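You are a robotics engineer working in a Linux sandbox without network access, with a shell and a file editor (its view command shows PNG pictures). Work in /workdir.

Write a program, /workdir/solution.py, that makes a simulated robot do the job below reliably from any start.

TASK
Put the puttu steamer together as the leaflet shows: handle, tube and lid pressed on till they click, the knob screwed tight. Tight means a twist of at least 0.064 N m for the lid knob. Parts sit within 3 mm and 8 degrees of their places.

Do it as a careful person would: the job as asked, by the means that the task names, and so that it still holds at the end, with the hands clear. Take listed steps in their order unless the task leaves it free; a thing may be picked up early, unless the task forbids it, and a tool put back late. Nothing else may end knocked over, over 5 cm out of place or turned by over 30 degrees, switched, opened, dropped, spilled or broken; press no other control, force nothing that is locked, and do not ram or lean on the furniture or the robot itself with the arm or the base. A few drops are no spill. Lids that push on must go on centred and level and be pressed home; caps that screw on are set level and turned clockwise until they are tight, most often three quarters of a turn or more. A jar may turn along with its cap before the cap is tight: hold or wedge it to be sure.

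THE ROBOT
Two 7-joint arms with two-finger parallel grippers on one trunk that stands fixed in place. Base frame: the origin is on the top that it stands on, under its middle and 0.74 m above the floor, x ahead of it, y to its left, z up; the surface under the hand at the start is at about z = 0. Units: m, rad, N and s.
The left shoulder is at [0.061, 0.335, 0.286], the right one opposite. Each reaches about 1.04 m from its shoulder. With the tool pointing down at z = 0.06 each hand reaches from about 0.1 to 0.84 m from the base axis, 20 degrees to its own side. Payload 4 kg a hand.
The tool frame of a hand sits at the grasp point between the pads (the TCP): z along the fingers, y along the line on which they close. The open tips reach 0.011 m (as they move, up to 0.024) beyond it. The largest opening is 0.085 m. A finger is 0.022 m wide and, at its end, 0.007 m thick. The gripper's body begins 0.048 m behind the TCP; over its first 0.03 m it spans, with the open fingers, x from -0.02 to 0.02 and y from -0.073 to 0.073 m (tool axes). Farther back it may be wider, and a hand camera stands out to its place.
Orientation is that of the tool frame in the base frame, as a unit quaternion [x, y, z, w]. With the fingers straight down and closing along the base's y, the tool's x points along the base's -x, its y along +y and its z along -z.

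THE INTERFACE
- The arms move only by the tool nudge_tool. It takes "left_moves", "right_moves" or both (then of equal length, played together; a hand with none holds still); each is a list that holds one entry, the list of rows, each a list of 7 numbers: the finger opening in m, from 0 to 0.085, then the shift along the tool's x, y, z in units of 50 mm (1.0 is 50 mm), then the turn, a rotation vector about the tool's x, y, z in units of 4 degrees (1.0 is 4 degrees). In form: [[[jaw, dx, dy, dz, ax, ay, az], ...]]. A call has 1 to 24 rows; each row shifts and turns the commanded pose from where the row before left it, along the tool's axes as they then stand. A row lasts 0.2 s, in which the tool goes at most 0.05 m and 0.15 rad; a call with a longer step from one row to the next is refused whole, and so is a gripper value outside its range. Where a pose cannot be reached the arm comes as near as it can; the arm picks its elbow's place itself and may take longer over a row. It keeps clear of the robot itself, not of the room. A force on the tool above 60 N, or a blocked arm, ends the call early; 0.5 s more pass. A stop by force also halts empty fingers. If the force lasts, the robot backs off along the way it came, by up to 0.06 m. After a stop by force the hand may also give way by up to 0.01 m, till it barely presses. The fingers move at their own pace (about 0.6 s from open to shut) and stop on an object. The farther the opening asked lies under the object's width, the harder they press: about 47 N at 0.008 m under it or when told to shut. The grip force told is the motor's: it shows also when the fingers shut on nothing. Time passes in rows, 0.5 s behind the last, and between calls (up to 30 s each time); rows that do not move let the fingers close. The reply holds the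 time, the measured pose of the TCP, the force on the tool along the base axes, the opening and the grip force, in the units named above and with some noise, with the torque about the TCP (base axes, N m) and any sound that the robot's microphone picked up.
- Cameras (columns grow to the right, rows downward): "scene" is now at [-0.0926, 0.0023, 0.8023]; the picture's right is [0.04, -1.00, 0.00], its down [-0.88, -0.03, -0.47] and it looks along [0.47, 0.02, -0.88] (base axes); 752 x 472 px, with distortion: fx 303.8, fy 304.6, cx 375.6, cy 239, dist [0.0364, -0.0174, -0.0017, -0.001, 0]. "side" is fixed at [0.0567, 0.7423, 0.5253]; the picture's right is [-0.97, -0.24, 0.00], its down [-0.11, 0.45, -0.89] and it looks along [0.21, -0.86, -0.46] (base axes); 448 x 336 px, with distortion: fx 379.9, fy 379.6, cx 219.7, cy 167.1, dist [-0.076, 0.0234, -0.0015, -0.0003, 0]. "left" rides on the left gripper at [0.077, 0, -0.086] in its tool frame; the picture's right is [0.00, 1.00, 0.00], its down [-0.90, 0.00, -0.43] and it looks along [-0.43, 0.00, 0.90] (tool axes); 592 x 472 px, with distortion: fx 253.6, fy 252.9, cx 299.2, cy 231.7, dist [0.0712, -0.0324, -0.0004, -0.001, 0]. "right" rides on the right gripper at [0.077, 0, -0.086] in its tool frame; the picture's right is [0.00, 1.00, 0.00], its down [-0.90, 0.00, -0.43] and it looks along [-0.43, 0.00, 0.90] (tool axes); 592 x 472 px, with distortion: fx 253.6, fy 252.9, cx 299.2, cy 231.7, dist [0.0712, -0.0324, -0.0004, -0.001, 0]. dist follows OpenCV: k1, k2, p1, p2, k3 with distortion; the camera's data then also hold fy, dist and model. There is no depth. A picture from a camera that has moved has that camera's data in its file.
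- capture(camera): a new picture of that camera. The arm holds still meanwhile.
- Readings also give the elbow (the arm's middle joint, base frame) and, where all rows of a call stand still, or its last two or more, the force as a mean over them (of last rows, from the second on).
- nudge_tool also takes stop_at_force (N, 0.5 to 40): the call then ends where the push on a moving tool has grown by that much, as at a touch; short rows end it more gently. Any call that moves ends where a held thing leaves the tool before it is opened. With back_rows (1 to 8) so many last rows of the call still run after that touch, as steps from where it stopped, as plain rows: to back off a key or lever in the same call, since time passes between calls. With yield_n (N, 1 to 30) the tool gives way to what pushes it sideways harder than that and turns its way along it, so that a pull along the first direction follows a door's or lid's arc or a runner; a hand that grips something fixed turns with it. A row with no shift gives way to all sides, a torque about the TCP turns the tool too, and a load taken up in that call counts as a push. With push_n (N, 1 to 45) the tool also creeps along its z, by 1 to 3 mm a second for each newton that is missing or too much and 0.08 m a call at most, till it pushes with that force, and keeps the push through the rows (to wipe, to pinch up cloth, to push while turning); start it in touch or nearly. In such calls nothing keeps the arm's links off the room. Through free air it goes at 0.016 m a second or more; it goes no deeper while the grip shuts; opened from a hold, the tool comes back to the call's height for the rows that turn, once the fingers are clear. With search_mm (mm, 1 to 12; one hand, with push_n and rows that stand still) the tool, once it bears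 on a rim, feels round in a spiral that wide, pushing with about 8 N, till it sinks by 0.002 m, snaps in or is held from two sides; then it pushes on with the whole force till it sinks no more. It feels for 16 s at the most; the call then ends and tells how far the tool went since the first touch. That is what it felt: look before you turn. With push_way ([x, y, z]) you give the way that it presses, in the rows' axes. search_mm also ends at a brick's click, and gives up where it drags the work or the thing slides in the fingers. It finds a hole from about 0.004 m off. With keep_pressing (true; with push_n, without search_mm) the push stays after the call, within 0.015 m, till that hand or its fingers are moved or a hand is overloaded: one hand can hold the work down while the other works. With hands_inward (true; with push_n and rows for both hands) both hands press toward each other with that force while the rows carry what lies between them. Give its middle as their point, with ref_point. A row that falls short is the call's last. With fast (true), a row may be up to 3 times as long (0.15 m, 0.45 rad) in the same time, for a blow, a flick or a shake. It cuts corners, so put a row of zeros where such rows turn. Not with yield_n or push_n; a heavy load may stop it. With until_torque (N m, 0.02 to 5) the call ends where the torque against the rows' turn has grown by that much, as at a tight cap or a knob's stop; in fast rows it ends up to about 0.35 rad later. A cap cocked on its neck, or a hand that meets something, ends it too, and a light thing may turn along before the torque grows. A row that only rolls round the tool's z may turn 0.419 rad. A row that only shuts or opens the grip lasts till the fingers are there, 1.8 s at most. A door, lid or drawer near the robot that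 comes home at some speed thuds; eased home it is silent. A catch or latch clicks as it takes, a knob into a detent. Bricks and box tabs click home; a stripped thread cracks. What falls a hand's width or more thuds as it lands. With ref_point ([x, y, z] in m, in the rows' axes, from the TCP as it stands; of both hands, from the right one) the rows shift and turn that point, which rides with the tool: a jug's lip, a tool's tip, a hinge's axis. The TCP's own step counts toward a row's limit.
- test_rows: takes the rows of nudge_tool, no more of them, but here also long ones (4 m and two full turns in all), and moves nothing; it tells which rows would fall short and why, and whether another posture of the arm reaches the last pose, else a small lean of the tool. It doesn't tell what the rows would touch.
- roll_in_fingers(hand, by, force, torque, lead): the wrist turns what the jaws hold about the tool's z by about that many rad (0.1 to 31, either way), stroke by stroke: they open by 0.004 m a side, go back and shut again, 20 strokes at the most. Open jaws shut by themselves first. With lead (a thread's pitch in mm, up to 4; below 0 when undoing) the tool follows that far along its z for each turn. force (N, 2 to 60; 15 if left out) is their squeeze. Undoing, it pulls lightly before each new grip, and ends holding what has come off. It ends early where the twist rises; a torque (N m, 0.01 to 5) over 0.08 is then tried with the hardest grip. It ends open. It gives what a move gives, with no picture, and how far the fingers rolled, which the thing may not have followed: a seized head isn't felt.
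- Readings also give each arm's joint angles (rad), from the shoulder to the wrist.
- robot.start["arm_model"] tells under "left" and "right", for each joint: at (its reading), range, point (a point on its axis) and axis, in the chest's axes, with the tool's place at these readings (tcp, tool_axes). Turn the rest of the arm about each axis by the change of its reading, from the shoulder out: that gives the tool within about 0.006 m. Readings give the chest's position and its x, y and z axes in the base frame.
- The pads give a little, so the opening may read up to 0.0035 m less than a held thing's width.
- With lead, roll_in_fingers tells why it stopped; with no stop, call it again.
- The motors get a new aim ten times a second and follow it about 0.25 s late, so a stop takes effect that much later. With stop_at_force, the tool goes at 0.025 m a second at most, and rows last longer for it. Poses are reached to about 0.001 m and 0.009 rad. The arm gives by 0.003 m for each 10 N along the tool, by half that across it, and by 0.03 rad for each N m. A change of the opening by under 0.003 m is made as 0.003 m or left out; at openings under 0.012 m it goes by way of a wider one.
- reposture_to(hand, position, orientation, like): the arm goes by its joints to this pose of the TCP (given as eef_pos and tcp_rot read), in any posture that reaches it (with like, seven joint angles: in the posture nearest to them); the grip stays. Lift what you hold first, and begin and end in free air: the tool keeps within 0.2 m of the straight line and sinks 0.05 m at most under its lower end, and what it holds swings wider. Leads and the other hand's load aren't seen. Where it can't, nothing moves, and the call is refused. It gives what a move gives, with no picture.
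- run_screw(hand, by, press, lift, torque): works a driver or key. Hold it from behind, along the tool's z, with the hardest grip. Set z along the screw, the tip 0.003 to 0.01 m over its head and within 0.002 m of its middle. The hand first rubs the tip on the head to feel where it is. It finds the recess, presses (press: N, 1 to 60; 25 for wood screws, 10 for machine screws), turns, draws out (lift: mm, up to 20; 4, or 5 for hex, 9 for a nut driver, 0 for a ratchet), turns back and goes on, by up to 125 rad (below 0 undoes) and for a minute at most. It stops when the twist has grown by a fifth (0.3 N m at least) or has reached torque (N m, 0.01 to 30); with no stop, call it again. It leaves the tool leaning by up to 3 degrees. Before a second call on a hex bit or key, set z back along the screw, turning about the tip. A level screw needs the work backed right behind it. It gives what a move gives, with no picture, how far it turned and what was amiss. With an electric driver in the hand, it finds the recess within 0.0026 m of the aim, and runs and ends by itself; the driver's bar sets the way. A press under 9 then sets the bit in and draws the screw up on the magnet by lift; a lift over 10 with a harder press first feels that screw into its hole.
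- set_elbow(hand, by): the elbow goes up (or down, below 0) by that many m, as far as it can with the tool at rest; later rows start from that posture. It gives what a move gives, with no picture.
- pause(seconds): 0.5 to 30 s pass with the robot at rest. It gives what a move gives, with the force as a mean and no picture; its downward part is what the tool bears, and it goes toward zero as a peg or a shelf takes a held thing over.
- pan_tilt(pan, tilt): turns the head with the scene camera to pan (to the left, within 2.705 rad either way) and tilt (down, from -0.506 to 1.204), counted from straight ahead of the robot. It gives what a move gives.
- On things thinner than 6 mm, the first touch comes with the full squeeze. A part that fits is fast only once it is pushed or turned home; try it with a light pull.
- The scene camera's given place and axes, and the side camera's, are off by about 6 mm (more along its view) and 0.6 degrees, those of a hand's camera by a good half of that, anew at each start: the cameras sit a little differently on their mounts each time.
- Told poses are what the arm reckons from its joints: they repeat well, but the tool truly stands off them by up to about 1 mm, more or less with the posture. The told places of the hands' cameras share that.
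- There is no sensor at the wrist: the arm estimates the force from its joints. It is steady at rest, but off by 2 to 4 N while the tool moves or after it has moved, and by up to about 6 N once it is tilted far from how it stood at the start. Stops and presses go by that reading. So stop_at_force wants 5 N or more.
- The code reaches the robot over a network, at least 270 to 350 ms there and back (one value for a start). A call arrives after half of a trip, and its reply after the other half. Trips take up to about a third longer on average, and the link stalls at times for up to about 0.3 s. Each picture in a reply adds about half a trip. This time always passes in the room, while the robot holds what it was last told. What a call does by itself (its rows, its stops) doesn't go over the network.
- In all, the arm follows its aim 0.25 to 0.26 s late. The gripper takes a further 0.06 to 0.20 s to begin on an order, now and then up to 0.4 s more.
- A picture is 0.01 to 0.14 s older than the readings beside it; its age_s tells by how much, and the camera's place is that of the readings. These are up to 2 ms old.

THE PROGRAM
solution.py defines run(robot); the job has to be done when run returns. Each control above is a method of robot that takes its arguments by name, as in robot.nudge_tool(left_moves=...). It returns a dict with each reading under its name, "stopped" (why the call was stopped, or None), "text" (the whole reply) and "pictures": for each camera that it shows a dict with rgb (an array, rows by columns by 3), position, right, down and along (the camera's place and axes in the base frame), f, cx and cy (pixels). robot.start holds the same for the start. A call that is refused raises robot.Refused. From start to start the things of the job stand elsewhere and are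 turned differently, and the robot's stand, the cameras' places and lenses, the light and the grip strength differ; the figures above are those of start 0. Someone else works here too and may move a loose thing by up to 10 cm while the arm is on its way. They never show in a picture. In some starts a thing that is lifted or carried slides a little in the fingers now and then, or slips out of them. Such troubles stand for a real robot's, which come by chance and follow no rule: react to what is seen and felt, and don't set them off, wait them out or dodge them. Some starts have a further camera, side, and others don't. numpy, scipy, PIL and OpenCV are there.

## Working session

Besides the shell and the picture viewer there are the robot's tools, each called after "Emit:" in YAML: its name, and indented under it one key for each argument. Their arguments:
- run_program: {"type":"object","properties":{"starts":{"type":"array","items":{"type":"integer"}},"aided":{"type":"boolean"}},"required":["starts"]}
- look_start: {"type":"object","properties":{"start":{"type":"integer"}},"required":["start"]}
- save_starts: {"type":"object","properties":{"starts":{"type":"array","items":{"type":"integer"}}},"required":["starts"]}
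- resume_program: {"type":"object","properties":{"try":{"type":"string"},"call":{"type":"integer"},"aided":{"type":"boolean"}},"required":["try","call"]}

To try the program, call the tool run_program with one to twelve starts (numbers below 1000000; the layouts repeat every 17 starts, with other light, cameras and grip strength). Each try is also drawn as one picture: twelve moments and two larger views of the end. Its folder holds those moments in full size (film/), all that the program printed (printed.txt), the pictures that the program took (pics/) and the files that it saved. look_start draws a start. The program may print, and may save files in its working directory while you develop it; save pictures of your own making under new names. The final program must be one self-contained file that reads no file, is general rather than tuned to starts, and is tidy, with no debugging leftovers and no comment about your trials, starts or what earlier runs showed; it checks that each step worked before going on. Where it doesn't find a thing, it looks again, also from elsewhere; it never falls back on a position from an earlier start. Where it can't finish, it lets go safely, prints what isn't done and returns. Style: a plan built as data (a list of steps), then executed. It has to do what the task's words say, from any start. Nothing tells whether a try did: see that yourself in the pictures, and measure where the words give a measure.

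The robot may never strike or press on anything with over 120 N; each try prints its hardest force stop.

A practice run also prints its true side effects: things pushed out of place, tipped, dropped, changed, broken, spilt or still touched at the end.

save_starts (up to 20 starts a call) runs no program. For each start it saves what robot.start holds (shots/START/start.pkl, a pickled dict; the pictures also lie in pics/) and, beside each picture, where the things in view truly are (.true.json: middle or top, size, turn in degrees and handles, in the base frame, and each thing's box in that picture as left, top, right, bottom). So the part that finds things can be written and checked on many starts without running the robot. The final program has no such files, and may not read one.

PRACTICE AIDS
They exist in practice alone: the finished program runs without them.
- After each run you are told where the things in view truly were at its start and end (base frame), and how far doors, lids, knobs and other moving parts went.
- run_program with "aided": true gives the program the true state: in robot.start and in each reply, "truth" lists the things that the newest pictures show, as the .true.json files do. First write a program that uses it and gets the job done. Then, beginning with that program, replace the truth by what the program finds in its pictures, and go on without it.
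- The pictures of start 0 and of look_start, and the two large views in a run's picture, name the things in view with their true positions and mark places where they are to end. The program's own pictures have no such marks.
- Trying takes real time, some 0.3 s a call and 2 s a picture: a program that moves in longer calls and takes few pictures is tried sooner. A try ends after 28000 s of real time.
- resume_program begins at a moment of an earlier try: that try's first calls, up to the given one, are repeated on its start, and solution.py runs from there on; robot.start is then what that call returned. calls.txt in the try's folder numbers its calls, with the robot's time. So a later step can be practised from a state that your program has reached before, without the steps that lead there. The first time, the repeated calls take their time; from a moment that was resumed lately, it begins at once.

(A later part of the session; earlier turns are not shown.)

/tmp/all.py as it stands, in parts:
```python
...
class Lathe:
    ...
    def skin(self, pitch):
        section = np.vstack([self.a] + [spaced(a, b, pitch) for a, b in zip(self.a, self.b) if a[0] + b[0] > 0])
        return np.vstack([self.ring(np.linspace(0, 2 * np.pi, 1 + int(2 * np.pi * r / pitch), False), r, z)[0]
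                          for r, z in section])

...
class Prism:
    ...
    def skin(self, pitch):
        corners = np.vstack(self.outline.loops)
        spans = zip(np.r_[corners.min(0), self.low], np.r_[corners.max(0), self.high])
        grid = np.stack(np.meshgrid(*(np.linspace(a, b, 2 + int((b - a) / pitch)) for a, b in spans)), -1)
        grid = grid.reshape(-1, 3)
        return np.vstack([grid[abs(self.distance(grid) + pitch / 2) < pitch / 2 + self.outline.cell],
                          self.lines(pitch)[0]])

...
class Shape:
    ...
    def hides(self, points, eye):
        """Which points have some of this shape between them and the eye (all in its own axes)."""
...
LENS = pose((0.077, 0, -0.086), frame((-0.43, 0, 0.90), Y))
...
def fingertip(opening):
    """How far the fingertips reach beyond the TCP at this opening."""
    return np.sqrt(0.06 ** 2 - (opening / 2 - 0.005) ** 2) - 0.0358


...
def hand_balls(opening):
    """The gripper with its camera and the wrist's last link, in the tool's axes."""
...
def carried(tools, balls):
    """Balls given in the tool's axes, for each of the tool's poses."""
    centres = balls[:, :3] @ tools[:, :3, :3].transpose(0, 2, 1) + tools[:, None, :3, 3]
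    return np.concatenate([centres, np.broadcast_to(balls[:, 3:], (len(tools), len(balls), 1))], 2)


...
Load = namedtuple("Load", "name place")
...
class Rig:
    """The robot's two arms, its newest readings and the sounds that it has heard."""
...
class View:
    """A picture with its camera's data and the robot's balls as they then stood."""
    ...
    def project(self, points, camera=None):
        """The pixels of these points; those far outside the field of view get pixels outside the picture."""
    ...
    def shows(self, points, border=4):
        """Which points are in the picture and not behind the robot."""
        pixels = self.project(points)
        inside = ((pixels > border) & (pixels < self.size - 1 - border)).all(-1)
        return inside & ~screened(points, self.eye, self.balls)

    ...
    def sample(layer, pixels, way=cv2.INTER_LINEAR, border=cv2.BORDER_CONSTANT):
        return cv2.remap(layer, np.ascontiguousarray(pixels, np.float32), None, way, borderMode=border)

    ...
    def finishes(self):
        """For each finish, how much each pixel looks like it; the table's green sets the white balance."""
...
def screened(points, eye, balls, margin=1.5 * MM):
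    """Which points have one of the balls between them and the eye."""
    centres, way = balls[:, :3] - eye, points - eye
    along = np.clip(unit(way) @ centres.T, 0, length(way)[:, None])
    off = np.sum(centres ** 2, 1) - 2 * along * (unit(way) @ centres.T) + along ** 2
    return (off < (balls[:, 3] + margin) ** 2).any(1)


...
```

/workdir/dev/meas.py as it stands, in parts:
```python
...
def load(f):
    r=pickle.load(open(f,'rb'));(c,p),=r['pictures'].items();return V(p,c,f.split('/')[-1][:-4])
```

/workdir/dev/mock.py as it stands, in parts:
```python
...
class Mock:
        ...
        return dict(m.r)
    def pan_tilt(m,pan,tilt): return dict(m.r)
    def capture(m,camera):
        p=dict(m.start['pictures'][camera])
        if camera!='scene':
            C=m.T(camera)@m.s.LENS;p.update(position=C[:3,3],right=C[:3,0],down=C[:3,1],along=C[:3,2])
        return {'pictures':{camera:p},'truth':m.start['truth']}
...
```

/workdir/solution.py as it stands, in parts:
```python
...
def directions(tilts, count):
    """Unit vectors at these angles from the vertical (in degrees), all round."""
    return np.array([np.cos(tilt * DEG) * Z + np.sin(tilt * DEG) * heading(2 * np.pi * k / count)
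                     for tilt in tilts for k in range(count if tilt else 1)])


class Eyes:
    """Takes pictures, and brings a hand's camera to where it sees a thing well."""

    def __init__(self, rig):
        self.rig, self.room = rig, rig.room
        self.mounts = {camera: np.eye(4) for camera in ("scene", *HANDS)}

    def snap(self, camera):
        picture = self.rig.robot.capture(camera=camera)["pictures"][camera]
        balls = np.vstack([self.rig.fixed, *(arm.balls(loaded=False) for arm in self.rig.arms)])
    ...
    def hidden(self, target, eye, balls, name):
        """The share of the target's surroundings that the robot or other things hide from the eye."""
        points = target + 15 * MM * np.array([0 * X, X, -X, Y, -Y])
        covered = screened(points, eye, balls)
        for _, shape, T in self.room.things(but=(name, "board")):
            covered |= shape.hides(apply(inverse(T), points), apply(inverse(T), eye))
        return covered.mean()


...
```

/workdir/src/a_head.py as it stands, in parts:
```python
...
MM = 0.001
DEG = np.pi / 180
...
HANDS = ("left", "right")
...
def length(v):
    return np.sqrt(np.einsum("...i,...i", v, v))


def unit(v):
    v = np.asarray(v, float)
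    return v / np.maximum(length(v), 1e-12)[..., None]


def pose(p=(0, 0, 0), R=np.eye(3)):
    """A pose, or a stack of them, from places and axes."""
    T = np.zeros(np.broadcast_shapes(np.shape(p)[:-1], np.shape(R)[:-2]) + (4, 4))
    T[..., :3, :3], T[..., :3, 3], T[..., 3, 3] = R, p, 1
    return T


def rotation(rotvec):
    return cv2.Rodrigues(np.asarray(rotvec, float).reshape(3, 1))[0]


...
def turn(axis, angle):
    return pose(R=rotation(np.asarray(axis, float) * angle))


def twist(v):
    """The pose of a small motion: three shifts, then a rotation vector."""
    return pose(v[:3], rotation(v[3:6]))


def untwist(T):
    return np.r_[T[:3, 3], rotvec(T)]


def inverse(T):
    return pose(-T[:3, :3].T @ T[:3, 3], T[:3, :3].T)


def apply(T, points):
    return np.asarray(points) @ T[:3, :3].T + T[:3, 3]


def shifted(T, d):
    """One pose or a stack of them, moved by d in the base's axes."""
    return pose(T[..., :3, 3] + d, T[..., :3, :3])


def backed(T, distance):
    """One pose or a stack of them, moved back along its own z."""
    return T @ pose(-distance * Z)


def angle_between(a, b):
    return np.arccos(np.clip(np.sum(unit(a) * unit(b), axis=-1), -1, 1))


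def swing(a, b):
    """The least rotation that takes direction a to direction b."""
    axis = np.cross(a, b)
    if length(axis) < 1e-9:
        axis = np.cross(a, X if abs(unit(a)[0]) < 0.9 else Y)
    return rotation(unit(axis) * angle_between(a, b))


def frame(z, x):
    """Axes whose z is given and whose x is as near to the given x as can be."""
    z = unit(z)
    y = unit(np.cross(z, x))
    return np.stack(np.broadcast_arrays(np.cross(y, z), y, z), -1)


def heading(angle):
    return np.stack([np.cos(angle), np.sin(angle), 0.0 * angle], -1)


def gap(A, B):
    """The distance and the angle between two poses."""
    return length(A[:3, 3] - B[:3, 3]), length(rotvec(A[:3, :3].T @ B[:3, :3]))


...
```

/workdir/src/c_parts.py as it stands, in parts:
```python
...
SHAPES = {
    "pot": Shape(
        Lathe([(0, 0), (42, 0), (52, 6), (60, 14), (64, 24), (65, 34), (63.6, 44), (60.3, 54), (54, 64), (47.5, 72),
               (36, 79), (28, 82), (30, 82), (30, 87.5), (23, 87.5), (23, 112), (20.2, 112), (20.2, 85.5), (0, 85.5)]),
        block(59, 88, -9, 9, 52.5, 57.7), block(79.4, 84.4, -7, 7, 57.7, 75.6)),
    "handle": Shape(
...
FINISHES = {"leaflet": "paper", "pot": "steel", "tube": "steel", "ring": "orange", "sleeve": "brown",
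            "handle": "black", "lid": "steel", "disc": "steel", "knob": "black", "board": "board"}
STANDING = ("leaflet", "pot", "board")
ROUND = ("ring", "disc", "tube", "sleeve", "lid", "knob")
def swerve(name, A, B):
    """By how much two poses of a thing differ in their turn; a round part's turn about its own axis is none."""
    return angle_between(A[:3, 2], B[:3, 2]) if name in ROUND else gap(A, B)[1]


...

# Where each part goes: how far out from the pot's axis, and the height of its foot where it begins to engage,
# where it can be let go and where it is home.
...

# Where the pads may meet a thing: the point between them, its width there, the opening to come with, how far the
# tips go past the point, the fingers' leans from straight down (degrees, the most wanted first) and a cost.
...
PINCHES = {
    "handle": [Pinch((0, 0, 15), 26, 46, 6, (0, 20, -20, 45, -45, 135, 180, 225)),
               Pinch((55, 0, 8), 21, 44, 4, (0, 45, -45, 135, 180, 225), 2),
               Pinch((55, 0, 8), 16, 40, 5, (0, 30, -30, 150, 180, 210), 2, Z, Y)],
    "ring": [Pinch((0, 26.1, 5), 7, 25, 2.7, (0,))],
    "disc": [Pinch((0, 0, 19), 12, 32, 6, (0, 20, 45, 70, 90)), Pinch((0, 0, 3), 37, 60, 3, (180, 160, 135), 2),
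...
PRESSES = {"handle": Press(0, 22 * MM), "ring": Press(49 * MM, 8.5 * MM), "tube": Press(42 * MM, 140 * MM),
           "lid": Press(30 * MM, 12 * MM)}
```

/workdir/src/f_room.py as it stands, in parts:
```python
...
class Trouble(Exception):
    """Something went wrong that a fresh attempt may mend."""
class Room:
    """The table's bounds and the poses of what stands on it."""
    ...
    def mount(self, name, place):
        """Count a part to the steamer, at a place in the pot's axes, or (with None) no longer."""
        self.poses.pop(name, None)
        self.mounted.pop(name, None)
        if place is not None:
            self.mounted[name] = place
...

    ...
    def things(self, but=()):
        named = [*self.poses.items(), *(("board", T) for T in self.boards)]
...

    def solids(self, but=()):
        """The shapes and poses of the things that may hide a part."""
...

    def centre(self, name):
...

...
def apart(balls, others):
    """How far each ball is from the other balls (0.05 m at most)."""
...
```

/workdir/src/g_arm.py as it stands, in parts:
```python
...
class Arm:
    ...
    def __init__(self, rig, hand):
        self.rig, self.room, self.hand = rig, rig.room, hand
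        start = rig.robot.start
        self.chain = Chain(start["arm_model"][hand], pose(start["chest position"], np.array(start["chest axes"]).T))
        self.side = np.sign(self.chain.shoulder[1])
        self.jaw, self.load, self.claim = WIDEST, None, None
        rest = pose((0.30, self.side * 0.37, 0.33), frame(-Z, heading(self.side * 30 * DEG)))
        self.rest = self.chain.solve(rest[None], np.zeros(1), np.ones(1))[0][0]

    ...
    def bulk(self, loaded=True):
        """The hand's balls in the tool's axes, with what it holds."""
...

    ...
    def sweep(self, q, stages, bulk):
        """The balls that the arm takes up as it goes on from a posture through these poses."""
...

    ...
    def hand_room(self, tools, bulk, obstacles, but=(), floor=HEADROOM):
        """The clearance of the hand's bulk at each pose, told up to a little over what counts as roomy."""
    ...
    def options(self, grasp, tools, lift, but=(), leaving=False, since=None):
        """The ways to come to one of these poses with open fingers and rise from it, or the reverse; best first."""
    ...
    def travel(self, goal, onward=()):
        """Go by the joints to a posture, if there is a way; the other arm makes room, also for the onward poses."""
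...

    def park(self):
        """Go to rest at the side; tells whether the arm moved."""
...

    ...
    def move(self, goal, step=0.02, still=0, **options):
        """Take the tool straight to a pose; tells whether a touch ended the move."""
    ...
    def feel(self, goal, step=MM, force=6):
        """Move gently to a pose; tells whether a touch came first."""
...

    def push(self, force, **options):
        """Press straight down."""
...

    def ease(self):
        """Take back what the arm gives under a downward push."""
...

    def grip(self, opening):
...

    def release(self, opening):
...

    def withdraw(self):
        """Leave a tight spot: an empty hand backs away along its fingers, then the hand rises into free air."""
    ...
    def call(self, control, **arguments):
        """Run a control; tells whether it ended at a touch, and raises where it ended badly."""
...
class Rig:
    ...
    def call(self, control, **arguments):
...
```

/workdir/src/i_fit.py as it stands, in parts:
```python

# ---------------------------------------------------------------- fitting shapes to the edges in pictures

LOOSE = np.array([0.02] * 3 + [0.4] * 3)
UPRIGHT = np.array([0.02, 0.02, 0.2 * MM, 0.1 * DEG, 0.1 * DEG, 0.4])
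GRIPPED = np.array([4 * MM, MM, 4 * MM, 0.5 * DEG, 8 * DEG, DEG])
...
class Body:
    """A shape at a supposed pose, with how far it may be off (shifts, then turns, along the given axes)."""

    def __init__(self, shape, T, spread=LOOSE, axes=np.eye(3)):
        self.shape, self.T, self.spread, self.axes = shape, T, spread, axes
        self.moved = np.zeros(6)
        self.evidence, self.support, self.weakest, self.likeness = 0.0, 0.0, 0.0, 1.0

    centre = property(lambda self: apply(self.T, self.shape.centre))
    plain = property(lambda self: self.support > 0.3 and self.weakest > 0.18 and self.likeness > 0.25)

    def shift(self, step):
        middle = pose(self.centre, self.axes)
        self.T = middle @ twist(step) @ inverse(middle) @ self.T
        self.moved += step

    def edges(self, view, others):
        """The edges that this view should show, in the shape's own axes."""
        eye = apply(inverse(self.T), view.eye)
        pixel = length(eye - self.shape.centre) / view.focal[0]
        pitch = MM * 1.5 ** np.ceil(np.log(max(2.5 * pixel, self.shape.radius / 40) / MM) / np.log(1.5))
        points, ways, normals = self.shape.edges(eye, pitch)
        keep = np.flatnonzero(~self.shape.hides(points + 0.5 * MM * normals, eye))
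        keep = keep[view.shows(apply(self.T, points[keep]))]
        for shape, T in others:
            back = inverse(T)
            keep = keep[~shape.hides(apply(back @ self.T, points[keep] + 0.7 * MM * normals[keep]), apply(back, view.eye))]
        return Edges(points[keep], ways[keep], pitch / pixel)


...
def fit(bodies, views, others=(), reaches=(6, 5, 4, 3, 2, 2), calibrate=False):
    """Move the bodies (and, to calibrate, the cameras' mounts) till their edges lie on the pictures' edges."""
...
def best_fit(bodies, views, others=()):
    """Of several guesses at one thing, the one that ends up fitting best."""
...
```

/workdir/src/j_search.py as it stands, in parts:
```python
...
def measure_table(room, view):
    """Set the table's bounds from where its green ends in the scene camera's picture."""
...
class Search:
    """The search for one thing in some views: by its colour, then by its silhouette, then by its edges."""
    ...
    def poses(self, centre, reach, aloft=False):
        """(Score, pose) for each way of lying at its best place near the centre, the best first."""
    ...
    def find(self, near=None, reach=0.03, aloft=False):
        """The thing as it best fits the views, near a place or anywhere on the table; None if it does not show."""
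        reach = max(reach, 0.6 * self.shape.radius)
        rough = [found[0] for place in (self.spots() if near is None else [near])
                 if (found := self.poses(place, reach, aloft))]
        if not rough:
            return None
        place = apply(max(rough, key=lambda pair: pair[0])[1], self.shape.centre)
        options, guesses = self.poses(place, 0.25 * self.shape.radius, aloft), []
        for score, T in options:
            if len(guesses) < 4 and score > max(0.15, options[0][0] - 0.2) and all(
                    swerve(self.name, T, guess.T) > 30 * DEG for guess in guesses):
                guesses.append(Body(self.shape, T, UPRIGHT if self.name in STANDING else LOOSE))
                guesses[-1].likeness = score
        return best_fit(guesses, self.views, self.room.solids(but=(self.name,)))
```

```bash
cd /workdir; cat > src/k_look.py <<'EOF'


# ---------------------------------------------------------------- going to look

def directions(tilts, count):
    """Unit vectors at these angles from the vertical (in degrees), all round."""
    return np.array([np.cos(tilt * DEG) * Z + np.sin(tilt * DEG) * heading(2 * np.pi * k / count)
                     for tilt in tilts for k in range(count if tilt else 1)])


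def unlike(views, target, angle=45 * DEG, roll=0):
    """A wish for a camera that sees the target from another side than these views do, and rolled against them."""
    def wish(cameras):
        if not views:
            return 0
        aside = np.min([angle_between(cameras[:, :3, 3] - target, view.eye - target) for view in views], 0)
        rolled = np.min([angle_between(cameras[:, 2, :3], view.pose[2, :3]) for view in views], 0)
        return 8 * np.clip(angle - aside, 0, None) + 3 * np.clip(roll - rolled, 0, None)
    return wish


class Cameras:
    """Takes pictures, and brings a hand's camera to where it sees a thing well."""

    def __init__(self, rig):
        self.rig, self.room = rig, rig.room
        self.mounts = {camera: np.eye(4) for camera in ("scene", *HANDS)}

    def snap(self, *cameras):
        self.rig.call("pause", seconds=0.5)
        return [self.view(self.rig.robot.capture(camera=camera)["pictures"][camera], camera) for camera in cameras]

    def view(self, picture, camera):
        told = (self.rig.arms[HANDS.index(camera)].tool @ LENS if camera in HANDS
                else pose(picture["position"], frame(picture["along"], picture["right"])))
        fixed = self.rig.fixed
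        balls = np.vstack([fixed[fixed[:, 2] < 0.4], *(arm.balls(bulk=arm.bulk(False)) for arm in self.rig.arms)])
        return View(picture, camera, told, self.mounts, balls)

    def look(self, target, distance, tilts, wish=None, name=None, arm=None):
        """A picture of the target from about this distance, by the nearest free hand; wish rates camera poses."""
        free = [arm for arm in self.rig.arms if arm.load is None and arm.claim is None]
        for arm in [arm] if arm else sorted(free, key=lambda arm: length(arm.chain.shoulder - target)):
            if self.aim(arm, target, distance, tilts, wish, name):
                if arm.other.claim is None and self.hidden(target, apply(arm.tool, LENS[:3, 3]), arm.other.balls(), name):
                    arm.other.park()
                return self.snap(arm.hand)[0]
        raise Trouble("no camera can get a view")

    def aim(self, arm, target, distance, tilts, wish, name):
        obstacles, rolls = arm.obstacles(), heading(np.arange(12) * 30 * DEG + 0.1)
        eyes = target + np.vstack([directions(tilts, 12) * d for d in (distance, 1.25 * distance)])
        cameras = pose(eyes[:, None], frame(target - eyes[:, None], rolls)).reshape(-1, 4, 4)
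        cost = [3 * length(eye - target) / distance + 6 * self.hidden(target, eye, obstacles, name) for eye in eyes]
        cost = np.repeat(cost, len(rolls)) + (wish(cameras) if wish else 0)
        tools = cameras @ inverse(LENS)
        for group in np.array_split(np.argsort(cost, kind="stable"), 1 + len(cost) // 300):
            group = group[arm.hand_room(tools[group], arm.bulk(), obstacles) > ROOMY + 2 * MM]
            reach = arm.reach(tools[group], obstacles=obstacles)
            best = np.argsort(reach.cost + cost[group])[:min(3, np.isfinite(reach.cost).sum())]
            if any(arm.travel(reach.q[k]) for k in best):
                return True
        return False

    def hidden(self, target, eye, balls, name):
        """The share of the target's surroundings that the robot or other things hide from the eye."""
        points = target + 15 * MM * np.array([0 * X, X, -X, Y, -Y])
        covered = screened(points, eye, balls)
        for _, shape, T in self.room.things(but=(name, "board")):
            covered |= shape.hides(apply(inverse(T), points), apply(inverse(T), eye))
        return covered.mean()

    def glance(self):
        """The scene camera's view with the arms out of the way."""
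        for arm in self.rig.arms:
            arm.park()
        return self.snap("scene")

    def roam(self):
        """Views of the whole table from the hands' cameras."""
        views = []
        for arm, (x, y) in itertools.product(self.rig.arms, ((0.15, 0.12), (0.45, 0.15), (0.45, 0.48), (0.15, 0.45))):
            with contextlib.suppress(Trouble):
                views.append(self.look(np.array([x, y * arm.side, 0]), 0.36, (0, 15, 30), arm=arm))
        return views
EOF
cat > src/l_eyes.py <<'EOF'


# ---------------------------------------------------------------- keeping track of the things

def likeness(body, finish, views, others):
    """How much what shows of a body has the colour of this finish."""
    points, values = apply(body.T, body.shape.skin(2 * MM)), []
    for view in views:
        seen = points[view.shows(points)]
        for shape, T in [(body.shape, body.T), *others]:
            seen = seen[~shape.hides(apply(inverse(T), seen + MM * unit(view.eye - seen)), apply(inverse(T), view.eye))]
        if len(seen):
            values.extend(view.sample(view.finishes[finish], view.project(seen)[None])[0])
    return np.mean(values) if values else 0.0


class Eyes(Cameras):
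    """Finds the things and keeps the room's poses true to the pictures."""

    def update(self, views, names=tuple(FINISHES), near=None):
        """Find these things anew, the known ones only where they lie near a place and show in a view."""
        room = self.room
        for name in names:
            if name in room.mounted or any(arm.load and arm.load.name == name for arm in self.rig.arms):
                continue
            place = room.centre(name) if name in room.poses else None
            if place is not None and (near is not None and length(place - near) > 0.2
                                      or not any(view.shows(place[None])[0] for view in views)):
                continue
            search = Search(room, name, views)
            for body in map(search.find, [None] if place is None else [place, None]):
                if body and body.likely:
                    room.poses[name] = body.T
                    break

    def find_boards(self, views):
        self.room.boards = []
        while len(self.room.boards) < 4 and (body := Search(self.room, "board", views).find()) and body.likeness > 0.4:
            self.room.boards.append(body.T)

    def calibrate(self):
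        """Learn how the cameras truly sit on their mounts, from views of the pot from all sides."""
        room, views = self.room, []
        self.mounts.update({camera: np.eye(4) for camera in self.mounts})
        for arm in self.rig.arms:
            own, target = [], room.poses["pot"][:3, 3] + 0.08 * Z
            for _ in range(4):
                own.append(self.look(target, 0.2, (15, 35, 50), unlike(own, target, roll=1.2), "pot", arm))
            views += own
        overview = self.glance()
        for reaches in ((12, 10, 8, 6, 5, 4, 3, 2, 2), (4, 3, 2, 2)):
            pot = Search(room, "pot", views).find(room.centre("pot"), 0.04)
            if pot is None:
                break
            boards = [Body(SHAPES["board"], T, UPRIGHT) for T in room.boards]
            fit([pot, *boards], overview + views, room.solids(but=("pot",)), reaches, calibrate=True)
            room.poses["pot"], room.boards = pot.T, [board.T for board in boards]
        if pot is None or not pot.plain:
            room.poses.pop("pot")
            raise Trouble("the views of the pot do not agree")
        return overview + views

    def study(self, name, place):
        """Look at a place from two sides; the views, if they plainly show the thing there or close by."""
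        room, views, distance = self.room, [], 0.15 + self.room.shape(name).radius
        for _ in range(5):
            views.append(self.look(place, distance, (10, 25, 40), unlike(views, place), name))
            body = Search(room, name, views).find(place, 0.04, aloft=place[2] > 0.08 and name != "pot")
            if not (body and body.plain):
                views = views[-1:]
                body = Search(room, name, views).find()
                if not (body and body.likely):
                    break
            place, room.poses[name] = body.centre, body.T
            if sum(length(view.eye - place) < 1.6 * distance for view in views) > (1 if body.lead > 10 else 2):
                return views
        return None

    def leads(self, name):
        """Places where a thing may be, each from a wider search than the one before."""
        room, tried = self.room, []
        if name in room.poses:
            yield room.centre(name)
        elif name in SEATS and "pot" in room.poses:
            self.inspect(name)
            if name in room.poses or name in room.mounted:
                yield room.centre(name) if name in room.poses else None
        for gather in (self.glance, self.roam):
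            room.poses.pop(name, None)
            views = gather()
            for _ in range(3):
                if body := Search(room, name, views, tried).find():
                    tried.append(body.centre)
                    yield body.centre

    def locate(self, name):
        """Measure closely where a thing is, and its neighbours; the views that did it."""
        for place in self.leads(name):
            if name in self.room.mounted:
                return []
            if views := self.study(name, place):
                if name != "pot":
                    self.update(views, [other for other in FINISHES if other not in (name, "leaflet")], place)
                return views
        for other in SEATS:
            self.room.poses.pop(other, None)
        raise Trouble(f"the {name} is nowhere to be seen")

    def confirm(self, name, views):
        """Check that a thing still is where it was, in the last of these views too, and measure it with them all."""
        room = self.room
        body = Body(room.shape(name), room.poses[name], UPRIGHT if name in STANDING else LOOSE)
        fit([body], views, room.solids(but=(name,)))
        if not body.plain:
            raise Trouble(f"the {name} is not where it was")
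        room.poses[name] = body.T

    def gauge(self, arm, views, steamer=True):
        """Measure how the part sits in this arm's fingers, and with it the steamer."""
        room, name, tool = self.room, arm.load.name, arm.tool
        pot = [Body(room.steamer, room.poses["pot"], UPRIGHT)] if steamer else []
        others = room.solids(but=("pot",) if steamer else ())

        def guess(slide):
            pads = tool @ pose(fingertip(arm.width) * Z - 8 * MM * Z)
            return Body(SHAPES[name], pads @ twist(slide) @ inverse(pads) @ arm.held, GRIPPED, tool[:3, :3])

        part = guess(np.zeros(6))
        fit([part, *pot], views, others)
        if not part.sure:
            slides = itertools.product((-5 * MM, 0, 5 * MM), [0], (-4 * MM, 0, 4 * MM, 8 * MM), [0], (-0.2, 0, 0.2), [0])
            part = best_fit([guess(np.array(slide)) for slide in slides], views, room.solids())
            fit([part, *pot], views, others)
        if not all(body.plain for body in (part, *pot)):
            raise Trouble(f"the {name} or the steamer is not where it was")
        arm.load = arm.load._replace(place=inverse(tool) @ part.T)
        room.poses.update(("pot", body.T) for body in pot)

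    def inspect(self, name, views=()):
        """Count a part to the steamer only if views show it on its way home; tells whether they do."""
        if views and self.examine(name, views):
            return True
        target, views = self.room.seat(name, SEATS[name].entry)[:3, 3], []
        for _ in range(2):
            views.append(self.look(target, 0.2, (40, 55, 70), unlike(views, target, 60 * DEG), "pot"))
        if not self.examine(name, views) and name not in self.room.poses:
            body = Search(self.room, name, views).find(target, 0.04, aloft=True)
            if body and body.plain:
                self.room.poses[name] = body.T
        return name in self.room.mounted

    def examine(self, name, views):
        room, seat = self.room, SEATS[name]
        room.mount(name, None)
        others, trials = room.solids(but=("pot",)), []
        for height in (None, *np.linspace(seat.home, seat.entry, min(5, 2 + int((seat.entry - seat.home) / 0.007)))):
            trials.append([Body(room.steamer, room.poses["pot"], UPRIGHT)]
                          + ([] if height is None else [Body(SHAPES[name], room.seat(name, height))]))
            fit(trials[-1], views, others)
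        steamer, *found = max(trials, key=lambda bodies: sum(body.evidence for body in bodies))
        if steamer.plain:
            room.poses["pot"] = steamer.T
        for part in found:
            part.likeness = likeness(part, FINISHES[name], views, room.solids())
            (x, y, z), off = (inverse(room.seat(name, 0)) @ part.T)[:3, 3], swerve(name, part.T, room.poses["pot"])
            if part.plain and np.hypot(x, y) < 3 * MM and off < 10 * DEG and z < (seat.entry + seat.loose) / 2 + seat.give:
                room.mount(name, pose((seat.out, 0, seat.home if z < seat.home + 2.5 * MM else z)))
            elif part.plain:
                room.poses[name] = part.T
        return name in room.mounted
EOF
python - <<'EOF'
def sub(f,a,b):
    s=open(f).read();assert s.count(a)==1,(f,a,s.count(a));open(f,'w').write(s.replace(a,b))
sub('/workdir/src/i_fit.py','''        self.evidence, self.support, self.weakest, self.likeness = 0.0, 0.0, 0.0, 1.0
''','''        self.evidence, self.support, self.weakest, self.likeness, self.lead = 0.0, 0.0, 0.0, 1.0, np.inf
''')
sub('/workdir/src/i_fit.py','''    plain = property(lambda self: self.support > 0.3 and self.weakest > 0.18 and self.likeness > 0.25)
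''','''    likely = property(lambda self: self.support > 0.22 and self.likeness > 0.25)
    plain = property(lambda self: self.support > 0.3 and self.weakest > 0.18 and self.likeness > 0.25)
    sure = property(lambda self: self.plain and self.support > 0.4)
''')
sub('/workdir/src/j_search.py','''        return best_fit(guesses, self.views, self.room.solids(but=(self.name,)))
''','''        best = best_fit(guesses, self.views, self.room.solids(but=(self.name,)))
        for guess in guesses:
            if swerve(self.name, guess.T, best.T) > 15 * DEG:
                best.lead = min(best.lead, best.evidence - guess.evidence)
        return best
''')
sub('/workdir/src/c_parts.py','''    return angle_between(A[:3, 2], B[:3, 2]) if name in ROUND else gap(A, B)[1]
''','''    angle = angle_between(A[:3, 2], B[:3, 2]) if name in ROUND else gap(A, B)[1]
    return min(angle, np.pi - angle) if name in ("ring", "sleeve") else angle
''')
s=open('/workdir/src/c_parts.py').read()
a=s.index('# Where each part goes');b=s.index('# Where the pads may')
s=s[:a]+'''# Where each part goes: how far out from the pot's axis; the height of its foot where it begins to engage, where it
# can be let go and where it is home; and by how much it may stand higher since it is soft.
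Seat = namedtuple("Seat", "out entry loose home give", defaults=(0,))
SEATS = {name: Seat(*np.array(sizes) * MM) for name, sizes in {
    "handle": (82, 75.6, 61.5, 58), "ring": (0, 112, 109.5, 87.5, 3), "disc": (0, 112, 105.3, 105.3),
    "tube": (0, 114.3, 98, 97), "sleeve": (0, 237, 139.5, 139.5), "lid": (0, 237, 228.3, 227),
    "knob": (0, 248, 243.5, 239.5)}.items()}

'''+s[b:]
open('/workdir/src/c_parts.py','w').write(s)
EOF
cat > src/m_hands.py <<'EOF'


# ---------------------------------------------------------------- taking, passing and setting down

Grasp = namedtuple("Grasp", "cost tool width opening")
Target = namedtuple("Target", "T lift")

SPINS = np.array([turn(Z, angle) for angle in np.arange(24) * 15 * DEG])


def spins(name):
    """The turns about a thing's own axis that make no difference to it."""
    return SPINS[:1] if name == "handle" else SPINS


@functools.cache
def grasps(name):
    """The ways to hold a thing, with the tool's pose in the thing's axes, the most wanted first."""
    found = []
    for pinch in PINCHES[name]:
        width, opening = pinch.width * MM, pinch.opening * MM
        for lean, side in itertools.product(pinch.leans, (1, -1)):
            way = rotation(pinch.closing * lean * DEG) @ pinch.way
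            tool = pose(np.array(pinch.point) * MM - way * (fingertip(width) - pinch.bite * MM),
                        frame(way, side * np.cross(pinch.closing, way)))
            balls = carried(tool[None], hand_balls(opening))[0]
            if name not in SHAPES or (SHAPES[name].distance(balls[:, :3]) - balls[:, 3]).min() > 1.5 * MM:
                found.append(Grasp(pinch.cost + min(abs(lean - pinch.leans[0]), 90) / 40 + 0.4 * tool[2, 0],
                                   tool, width, opening))
    return sorted(found, key=lambda grasp: grasp.cost)


def cheapest(options):
    return min(options, key=lambda option: option.cost, default=None)


class Hands:
    """Picks parts up, passes them from hand to hand and sets them down."""

    def __init__(self, rig, eyes):
        self.rig, self.room, self.eyes, self.arms = rig, rig.room, eyes, rig.arms

    def go(self, options):
        """Travel to the start of the first of these options that can be reached."""
        for option in options[:3]:
            if option.arm.travel(option.q, option.stages):
                return option
        raise Trouble("an arm finds no way")

    def leaves(self, arm, name, grasp, target, since=None):
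        """The ways to bring a part in this grasp to its target and let go."""
        return arm.options(grasp, target.T @ spins(name) @ grasp.tool, target.lift, leaving=True, since=since)

    def choose(self, name, target):
        """The best way to take a part so that it can go to its target, by way of the other hand if need be."""
        direct, spare = [], []
        for grasp in grasps(name):
            if direct and grasp.cost + 2.5 > cheapest(direct).cost:
                break
            for arm in self.arms:
                for take in arm.options(grasp, self.room.poses[name] @ spins(name) @ grasp.tool, 0.08, (name,))[:1]:
                    leave = cheapest(self.leaves(arm, name, grasp, target, take.q))
                    if leave:
                        direct.append(take._replace(cost=take.cost + leave.cost - grasp.cost))
                    else:
                        spare.append(take)
        passable = (take for take in sorted(spare, key=lambda take: take.cost)
                    if any(self.partners(take.arm.other, name, take.grasp, target)))
        if take := cheapest(direct) or next(passable, None):
            return take
        raise Trouble(f"no hand can get at the {name}")

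    def fetch(self, name, target, views):
        """Pick a part up; the arm that holds it."""
        take = self.choose(name, target)
        arm, grasp = take.arm, take.grasp._replace(tool=inverse(self.room.poses[name]) @ take.stages[2])
        arm.grip(grasp.opening)
        self.go([take])
        arm.move(take.stages[1])
        self.eyes.confirm(name, views + self.eyes.snap(arm.hand))
        self.close_on(arm, grasp, self.room.poses[name])
        arm.load = Load(name, inverse(arm.tool) @ self.room.poses.pop(name), grasp)
        arm.move(shifted(arm.tool, 0.03 * Z), 0.006)
        arm.withdraw()
        return arm

    def close_on(self, arm, grasp, T):
        """Bring the open fingers round a thing at this pose and shut them on it."""
        tool = T @ grasp.tool
        arm.place(backed(tool, 0.022))
        if arm.feel(tool, 0.004, 9) and gap(arm.tool, tool)[0] > 2.5 * MM:
            raise Trouble("the fingers met something on their way")
        arm.place(tool)
        arm.grip(0)
        if abs(arm.width - grasp.width) > 4 * MM:
            arm.grip(grasp.opening)
            raise Trouble("the fingers did not close on the thing as planned")

    def partners(self, taker, name, held, target):
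        """The grasps with which an arm can take a part out of the other hand and bring it to its target."""
        giving = np.vstack([*carried(np.array([backed(held.tool, d) for d in (0, 0.02)]), hand_balls(held.opening)),
                            carried(held.tool[None], hand_balls(held.width))[0]])
        for grasp in grasps(name):
            tools = spins(name) @ grasp.tool
            room = np.min([apart(carried(backed(tools, back), hand_balls(opening)), giving).min(1) for back, opening in
                           ((0, grasp.width), (0, grasp.opening), (0.02, grasp.opening))], 0)
            if room.max() > 2 * MM and self.leaves(taker, name, grasp, target):
                for k in np.argsort(-room)[:2]:
                    if room[k] > 2 * MM:
                        yield grasp._replace(tool=tools[k])

    def meeting(self, giver, grasp):
        """A posture for each arm in which the other hand faces the held part with this grasp, or None."""
        taker, fixed, opened = giver.other, self.rig.fixed, hand_balls(grasp.opening)
        places = np.array(list(itertools.product((0.28, 0.36, 0.44), (-0.15, 0, 0.15), (0.14, 0.22, 0.3, 0.38))))
        turns = frame(directions((90, 115, 140), 12)[:, None], directions((20, 70, 110, 160), 3)).reshape(-1, 3, 3)
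        mine = pose(places[:, None], turns).reshape(-1, 4, 4)
        theirs = mine @ giver.load.place @ grasp.tool
        cost = 4 * mine[:, 2, 3] + sum(angle_between(tools[:, :3, 2], (0.3, -arm.side, -0.3)) ** 2
                                       for arm, tools in ((giver, mine), (taker, theirs)))
        for group in np.array_split(np.argsort(cost)[:3000], 10):
            group = group[giver.hand_room(backed(mine[group], 0.03), giver.bulk(), fixed) > ROOMY]
            group = group[giver.hand_room(mine[group], giver.bulk(), fixed) > ROOMY]
            group = group[taker.hand_room(backed(theirs[group], 0.07), opened, fixed) > ROOMY]
            giving = giver.reach(mine[group], [backed(mine[group], 0.05)], fixed)
            taking = taker.reach(backed(theirs[group], 0.07), [theirs[group]], fixed)
            total = giving.cost + taking.cost + cost[group]
            for k in np.argsort(total)[:np.isfinite(total).sum()]:
                links = taker.sweep(taking.q[k], [theirs[group[k]]], opened[-20:])
                if apart(links, giver.balls(giving.q[k])).min() > ROOMY:
                    return giving.q[k], taking.q[k]
        return None

    def hand_over(self, giver, target):
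        """Pass the held part to the other hand, which holds it in a better way; that hand's arm."""
        taker, name = giver.other, giver.load.name
        held = giver.load.grasp._replace(tool=inverse(giver.load.place))
        plans = ((grasp, self.meeting(giver, grasp)) for grasp in self.partners(taker, name, held, target))
        grasp, postures = next((plan for plan in itertools.islice(plans, 6) if plan[1]), (None, None))
        if grasp is None or not giver.travel(postures[0]):
            raise Trouble(f"the hands cannot meet to pass the {name}")
        giver.claim = giver.balls()
        taker.grip(grasp.opening)
        if not taker.travel(postures[1]):
            raise Trouble(f"the hands cannot meet to pass the {name}")
        self.eyes.gauge(giver, self.eyes.snap(*HANDS), steamer=False)
        taker.move(backed(giver.held @ grasp.tool, 0.04))
        self.eyes.gauge(giver, self.eyes.snap(*HANDS), steamer=False)
        self.close_on(taker, grasp, giver.held)
        taker.load = Load(name, inverse(taker.tool) @ giver.held, grasp)
        giver.release(held.opening)
        giver.withdraw()
        return taker

    def bring(self, arm, target):
        """Carry the held part to above its target; the option by which it goes on."""
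        for _ in range(2):
            grasp = arm.load.grasp._replace(tool=inverse(arm.load.place))
            if options := self.leaves(arm, arm.load.name, grasp, target):
                return self.go(options)
            arm = self.hand_over(arm, target)
        raise Trouble(f"the {arm.load.name} cannot be brought to its place")

    def free_spot(self, name, arm):
        """A target where a part can stand on the bare table, away from everything and on this arm's side."""
        places = np.array(list(itertools.product(np.arange(0.25, 0.5, 0.02), np.arange(-0.5, 0.5, 0.02), [0])))
        room = np.min([shape.distance(apply(inverse(T), places + 5 * MM * Z)) - (0.07 if other != "board" else 0)
                       for other, shape, T in self.room.things(but=(name,))], 0)
        room = np.minimum(room, np.minimum(places[:, 1] - self.room.right, self.room.left - places[:, 1]) - 0.08)
        merit = np.minimum(room, 0.06) - 0.05 * length(places - (0.4, 0.42 * arm.side, 0))
        return Target(pose(places[merit.argmax()] + 3 * MM * Z), 0.08)

    def set_down(self, arm, target):
        """Stand the held part on the table and let go."""
        option = self.bring(arm, target)
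        arm, name = option.arm, option.arm.load.name
        arm.place(shifted(option.stages[1], 0.01 * Z))
        arm.feel(shifted(option.stages[1], -0.012 * Z))
        self.room.poses[name] = arm.held
        arm.release(option.grasp.opening)
        arm.withdraw()
EOF
cat > src/n_job.py <<'EOF'


# ---------------------------------------------------------------- the job's steps

class Job:
    """The steps of putting the steamer together; each checks its own result and raises Trouble otherwise."""

    FORCES = (12, 20, 28, 36, 45)
    TWIST = 0.1

    def __init__(self, robot):
        self.room = Room()
        self.rig = Rig(robot, self.room)
        self.eyes = Eyes(self.rig)
        self.hands = Hands(self.rig, self.eyes)
        self.first_views = [self.eyes.view(robot.start["pictures"][hand], hand) for hand in HANDS]
        self.clicked, self.calibrated = set(), False

    holder = property(lambda self: next((arm for arm in self.rig.arms if arm.load), None))

    def survey(self):
        """Measure the table and find the large things on it."""
        self.rig.call("pan_tilt", pan=0.0, tilt=1.1)
        views = self.eyes.snap("scene") + self.first_views if self.first_views else self.eyes.glance()
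        self.first_views = []
        measure_table(self.room, views[0])
        self.eyes.update(views, ("leaflet", "pot", "tube"))
        self.eyes.find_boards(views)
        if not {"leaflet", "pot"} <= set(self.room.poses):
            raise Trouble("the pot or the leaflet does not show")

    def calibrate(self):
        if "pot" not in self.room.poses:
            self.survey()
        views = self.eyes.calibrate()
        self.calibrated = True
        measure_table(self.room, views[0])
        self.eyes.find_boards(views)
        self.eyes.update(views, [name for name in FINISHES if name != "pot"])

    def put_on(self, name):
        """Fetch a part and slide it onto its seat."""
        room, seat = self.room, SEATS[name]
        views = [] if self.holder or name in room.mounted else self.eyes.locate(name)
        if name in room.mounted:
            return
        target = Target(room.seat(name, seat.loose + 3 * MM), seat.entry - seat.loose + 0.04)
        option = self.hands.bring(self.holder or self.hands.fetch(name, target, views), target)
        arm = option.arm
        arm.claim = arm.sweep(arm.q, option.stages, np.vstack([arm.bulk(), hand_balls(option.grasp.opening)]))
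        mouth = room.seat(name, seat.entry + 0.01)[:3, 3]
        views = self.eyes.snap(arm.hand)
        views.append(self.eyes.look(mouth, 0.18, (55, 70, 80), unlike(views, mouth, 70 * DEG), "pot", arm.other))
        self.eyes.gauge(arm, views)
        self.slide_on(arm)
        if name in ("tube", "lid"):
            self.push_till_click(arm, name)
        room.mount(name, inverse(room.poses["pot"]) @ arm.held)
        arm.release(option.grasp.opening)
        arm.withdraw()
        if not self.eyes.inspect(name, self.eyes.snap(*HANDS)):
            self.clicked.discard(name)
            raise Trouble(f"the {name} did not stay on")

    def over_seat(self, arm, height):
        """The tool's pose that holds its part upright on the line of its seat, at this height."""
        T = self.room.seat(arm.load.name, height)
        if arm.load.name in ROUND:
            T[:3, :3] = swing(arm.held[:3, 2], Z) @ arm.held[:3, :3]
        return T @ inverse(arm.load.place)

    def align(self, arm):
        """Hold the part just over its seat, as both hands' cameras see it."""
        for clearance in (12 * MM, 4 * MM, 4 * MM, 4 * MM):
            height = SEATS[arm.load.name].entry + clearance
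            if gap(arm.tool, self.over_seat(arm, height))[1] > 15 * DEG:
                raise Trouble(f"the {arm.load.name} has turned in the fingers")
            arm.place(self.over_seat(arm, height))
            self.eyes.gauge(arm, self.eyes.snap(*HANDS))
            miss = untwist(inverse(arm.held) @ self.over_seat(arm, height) @ arm.load.place)
            if clearance < 5 * MM and length(miss[:2]) < 0.5 * MM and length(miss[3:]) < 1.5 * DEG:
                return

    def slide_on(self, arm):
        """Lower the held part onto its seat; where it meets the rim, lift it and aim again, then feel for the way."""
        name, seat = arm.load.name, SEATS[arm.load.name]
        engaged = max(seat.entry - 5 * MM, seat.loose)
        for attempt in range(3):
            self.align(arm)
            arm.feel(self.over_seat(arm, engaged), force=5)
            if attempt and name != "handle" and arm.held[2, 3] > (seat.entry + engaged) / 2 + seat.give:
                arm.push(9, search_mm=3)
            self.eyes.gauge(arm, self.eyes.snap(*HANDS))
            x, y, z = (inverse(self.room.seat(name, 0)) @ arm.held)[:3, 3]
            if np.hypot(x, y) < 2 * MM and z < (seat.entry + engaged) / 2 + seat.give:
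                break
            arm.move(shifted(arm.tool, 0.014 * Z))
        else:
            raise Trouble(f"the {name} does not go on")
        if engaged > seat.loose + 5 * MM:
            arm.feel(shifted(arm.tool, (seat.loose + 3 * MM - arm.held[2, 3]) * Z), 0.003, 8)
        if engaged > seat.loose:
            arm.feel(shifted(arm.tool, (seat.loose - arm.held[2, 3] - (name != "handle") * 3 * MM) * Z))

    def push_till_click(self, arm, name):
        heard = len(self.rig.sounds)
        for force in self.FORCES:
            arm.push(force)
            if any("snap" in sound or "click" in sound for sound in self.rig.sounds[heard:]):
                self.clicked.add(name)
                return

    def press_home(self, name):
        """Press a part down with the fingertips: the ring till it lies on its ledge, the others till they click."""
        self.put_on(name)
        room, seat, press = self.room, SEATS[name], PRESSES[name]
        if name in self.clicked:
            return
        grasp = Grasp(0, pose((press.top + fingertip(press.opening)) * Z, frame(-Z, X)), press.opening, press.opening)
        tools = room.poses["pot"] @ room.mounted[name] @ pose(3 * MM * Z) @ SPINS @ grasp.tool
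        with self.working(grasp, tools, "neck" if name == "handle" else None) as arm:
            above = room.poses["pot"] @ room.mounted[name]
            tool = pose(above[:3, 3] + grasp.tool[:3, 3], frame(-Z, arm.tool[:3, 0]))
            arm.place(shifted(tool, 0.012 * Z))
            if name == "ring":
                arm.feel(shifted(tool, (seat.home - above[2, 3] - 0.012) * Z), 0.002, 28)
            else:
                arm.feel(shifted(tool, -0.006 * Z))
                self.push_till_click(arm, name)
            arm.ease()
            arm.grip(press.opening + 0.01)
        if not self.eyes.inspect(name) or room.mounted[name][2, 3] > seat.home + MM:
            self.clicked.discard(name)
            raise Trouble(f"the {name} is not home")
        if name != "ring" and name not in self.clicked:
            raise Trouble(f"the {name} has not clicked")

    def screw_tight(self, name):
        """Turn the knob on its stud till the twist rises, while the other hand holds the steamer."""
        self.put_on(name)
        room, grasp = self.room, grasps(name)[0]
        tools = room.poses["pot"] @ room.mounted[name] @ SPINS @ grasp.tool
        tight = False
        with self.working(grasp, tools, "stack", rolling=True) as arm:
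            self.hands.close_on(arm, grasp, pose((room.poses["pot"] @ room.mounted[name])[:3, 3],
                                                 frame(Z, arm.tool[:3, :3] @ grasp.tool[0, :3])))
            for _ in range(4):
                reply = self.rig.call("roll_in_fingers", hand=arm.hand, by=20, force=15, torque=self.TWIST, lead=1.0)
                print({k: v for k, v in reply.items() if not k.startswith(("left_", "right_", "chest", "head", "text", "truth"))})
                if reply["fingers rolled"] < 12:
                    tight = True
                    break
            arm.grip(grasp.opening)
        if not self.eyes.inspect(name) or room.mounted[name][2, 3] > SEATS[name].home + MM or not tight:
            raise Trouble(f"the {name} is not tight")

    @contextlib.contextmanager
    def working(self, grasp, tools, hold, rolling=False):
        """Bring a hand over one of these poses on the steamer, which the other hand may hold meanwhile."""
        work, steady = self.share_out(grasp, tools, hold, rolling)
        try:
            if steady:
                self.steady(steady, pressing=hold == "neck")
            work.arm.grip(grasp.opening)
            self.hands.go([work]).arm.move(work.stages[1])
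            self.eyes.confirm("pot", self.eyes.snap(work.arm.hand))
            yield work.arm
        finally:
            work.arm.withdraw()
            if steady and steady.arm.claim is not None:
                steady.arm.release(steady.grasp.opening)
                steady.arm.withdraw()

    def share_out(self, grasp, tools, hold, rolling):
        """The best option for the working hand and, if the steamer is to be held, one that suits it for the other."""
        pairs, opened = [], hand_balls(grasp.opening)
        for arm in self.rig.arms:
            for work in arm.options(grasp, tools, 0.05, ("pot",) if rolling else ())[:12:3]:
                arm.claim = arm.sweep(work.q, work.stages, opened)
                if rolling:
                    arm.claim = np.vstack([arm.claim, *carried(tools[::2], opened)])
                holds = (arm.other.options(way, self.room.poses["pot"] @ SPINS @ way.tool, 0, ("pot",))
                         for way in grasps(hold))
                steady = next(filter(None, holds), [None])[0] if hold else None
                arm.claim = None
                if steady or not hold:
                    pairs.append((work.cost + (steady.cost if hold else 0), work, steady))
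        if not pairs:
            raise Trouble("the hands cannot get at the steamer")
        return min(pairs, key=lambda pair: pair[0])[1:]

    def steady(self, option, pressing):
        """Take hold of the steamer, and press it onto the table if asked."""
        arm, grasp = option.arm, option.grasp._replace(tool=inverse(self.room.poses["pot"]) @ option.stages[2])
        arm.grip(grasp.opening)
        self.hands.go([option])
        arm.claim = arm.sweep(arm.q, option.stages, hand_balls(grasp.opening))
        arm.move(option.stages[1])
        self.eyes.confirm("pot", self.eyes.snap(arm.hand))
        self.hands.close_on(arm, grasp, self.room.poses["pot"])
        if pressing:
            arm.push(40, keep_pressing=True)

    def recover(self):
        """Get the hands into free air and see where the steamer now stands."""
        for arm in self.rig.arms:
            arm.withdraw()
        if self.calibrated:
            self.eyes.locate("pot")

    def clear_hands(self):
        if arm := self.holder:
            self.hands.set_down(arm, self.hands.free_spot(arm.load.name, arm))
        for arm in self.rig.arms:
            arm.withdraw()
            arm.park()
EOF
cat > src/o_plan.py <<'EOF'


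# ---------------------------------------------------------------- the plan

Step = namedtuple("Step", "text action arguments", defaults=((),))

PLAN = [
    Step("survey the table", Job.survey),
    Step("calibrate the cameras", Job.calibrate),
    Step("set the handle on its tab", Job.put_on, ("handle",)),
    Step("press the handle on till it clicks", Job.press_home, ("handle",)),
    Step("set the gasket on the neck", Job.put_on, ("ring",)),
    Step("push the gasket down onto its ledge", Job.press_home, ("ring",)),
    Step("lay the steam disc on the neck", Job.put_on, ("disc",)),
    Step("set the tube over the neck", Job.put_on, ("tube",)),
    Step("press the tube on till it clicks", Job.press_home, ("tube",)),
    Step("slide the sleeve onto the tube", Job.put_on, ("sleeve",)),
    Step("set the lid on the tube", Job.put_on, ("lid",)),
    Step("press the lid on till it clicks", Job.press_home, ("lid",)),
    Step("set the knob on its stud", Job.put_on, ("knob",)),
    Step("screw the knob tight", Job.screw_tight, ("knob",)),
    Step("take the hands clear", Job.clear_hands),
]
ATTEMPTS = 8


def carry_out(job, step):
    """Try a step till its own checks pass; tells whether they did."""
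    for attempt in range(ATTEMPTS):
        try:
            if attempt:
                job.recover()
            step.action(job, *step.arguments)
            return True
        except (Trouble, job.rig.robot.Refused) as trouble:
            print(f"{step.text}: {trouble}")
    return False


def run(robot):
    job = Job(robot)
    for number, step in enumerate(PLAN):
        if not carry_out(job, step):
            carry_out(job, PLAN[-1])
            print("Not done:", "; ".join(step.text for step in PLAN[number:-1] or PLAN[-1:]))
            return
    print("The steamer is put together.")
EOF
```

```text
(no output)
```

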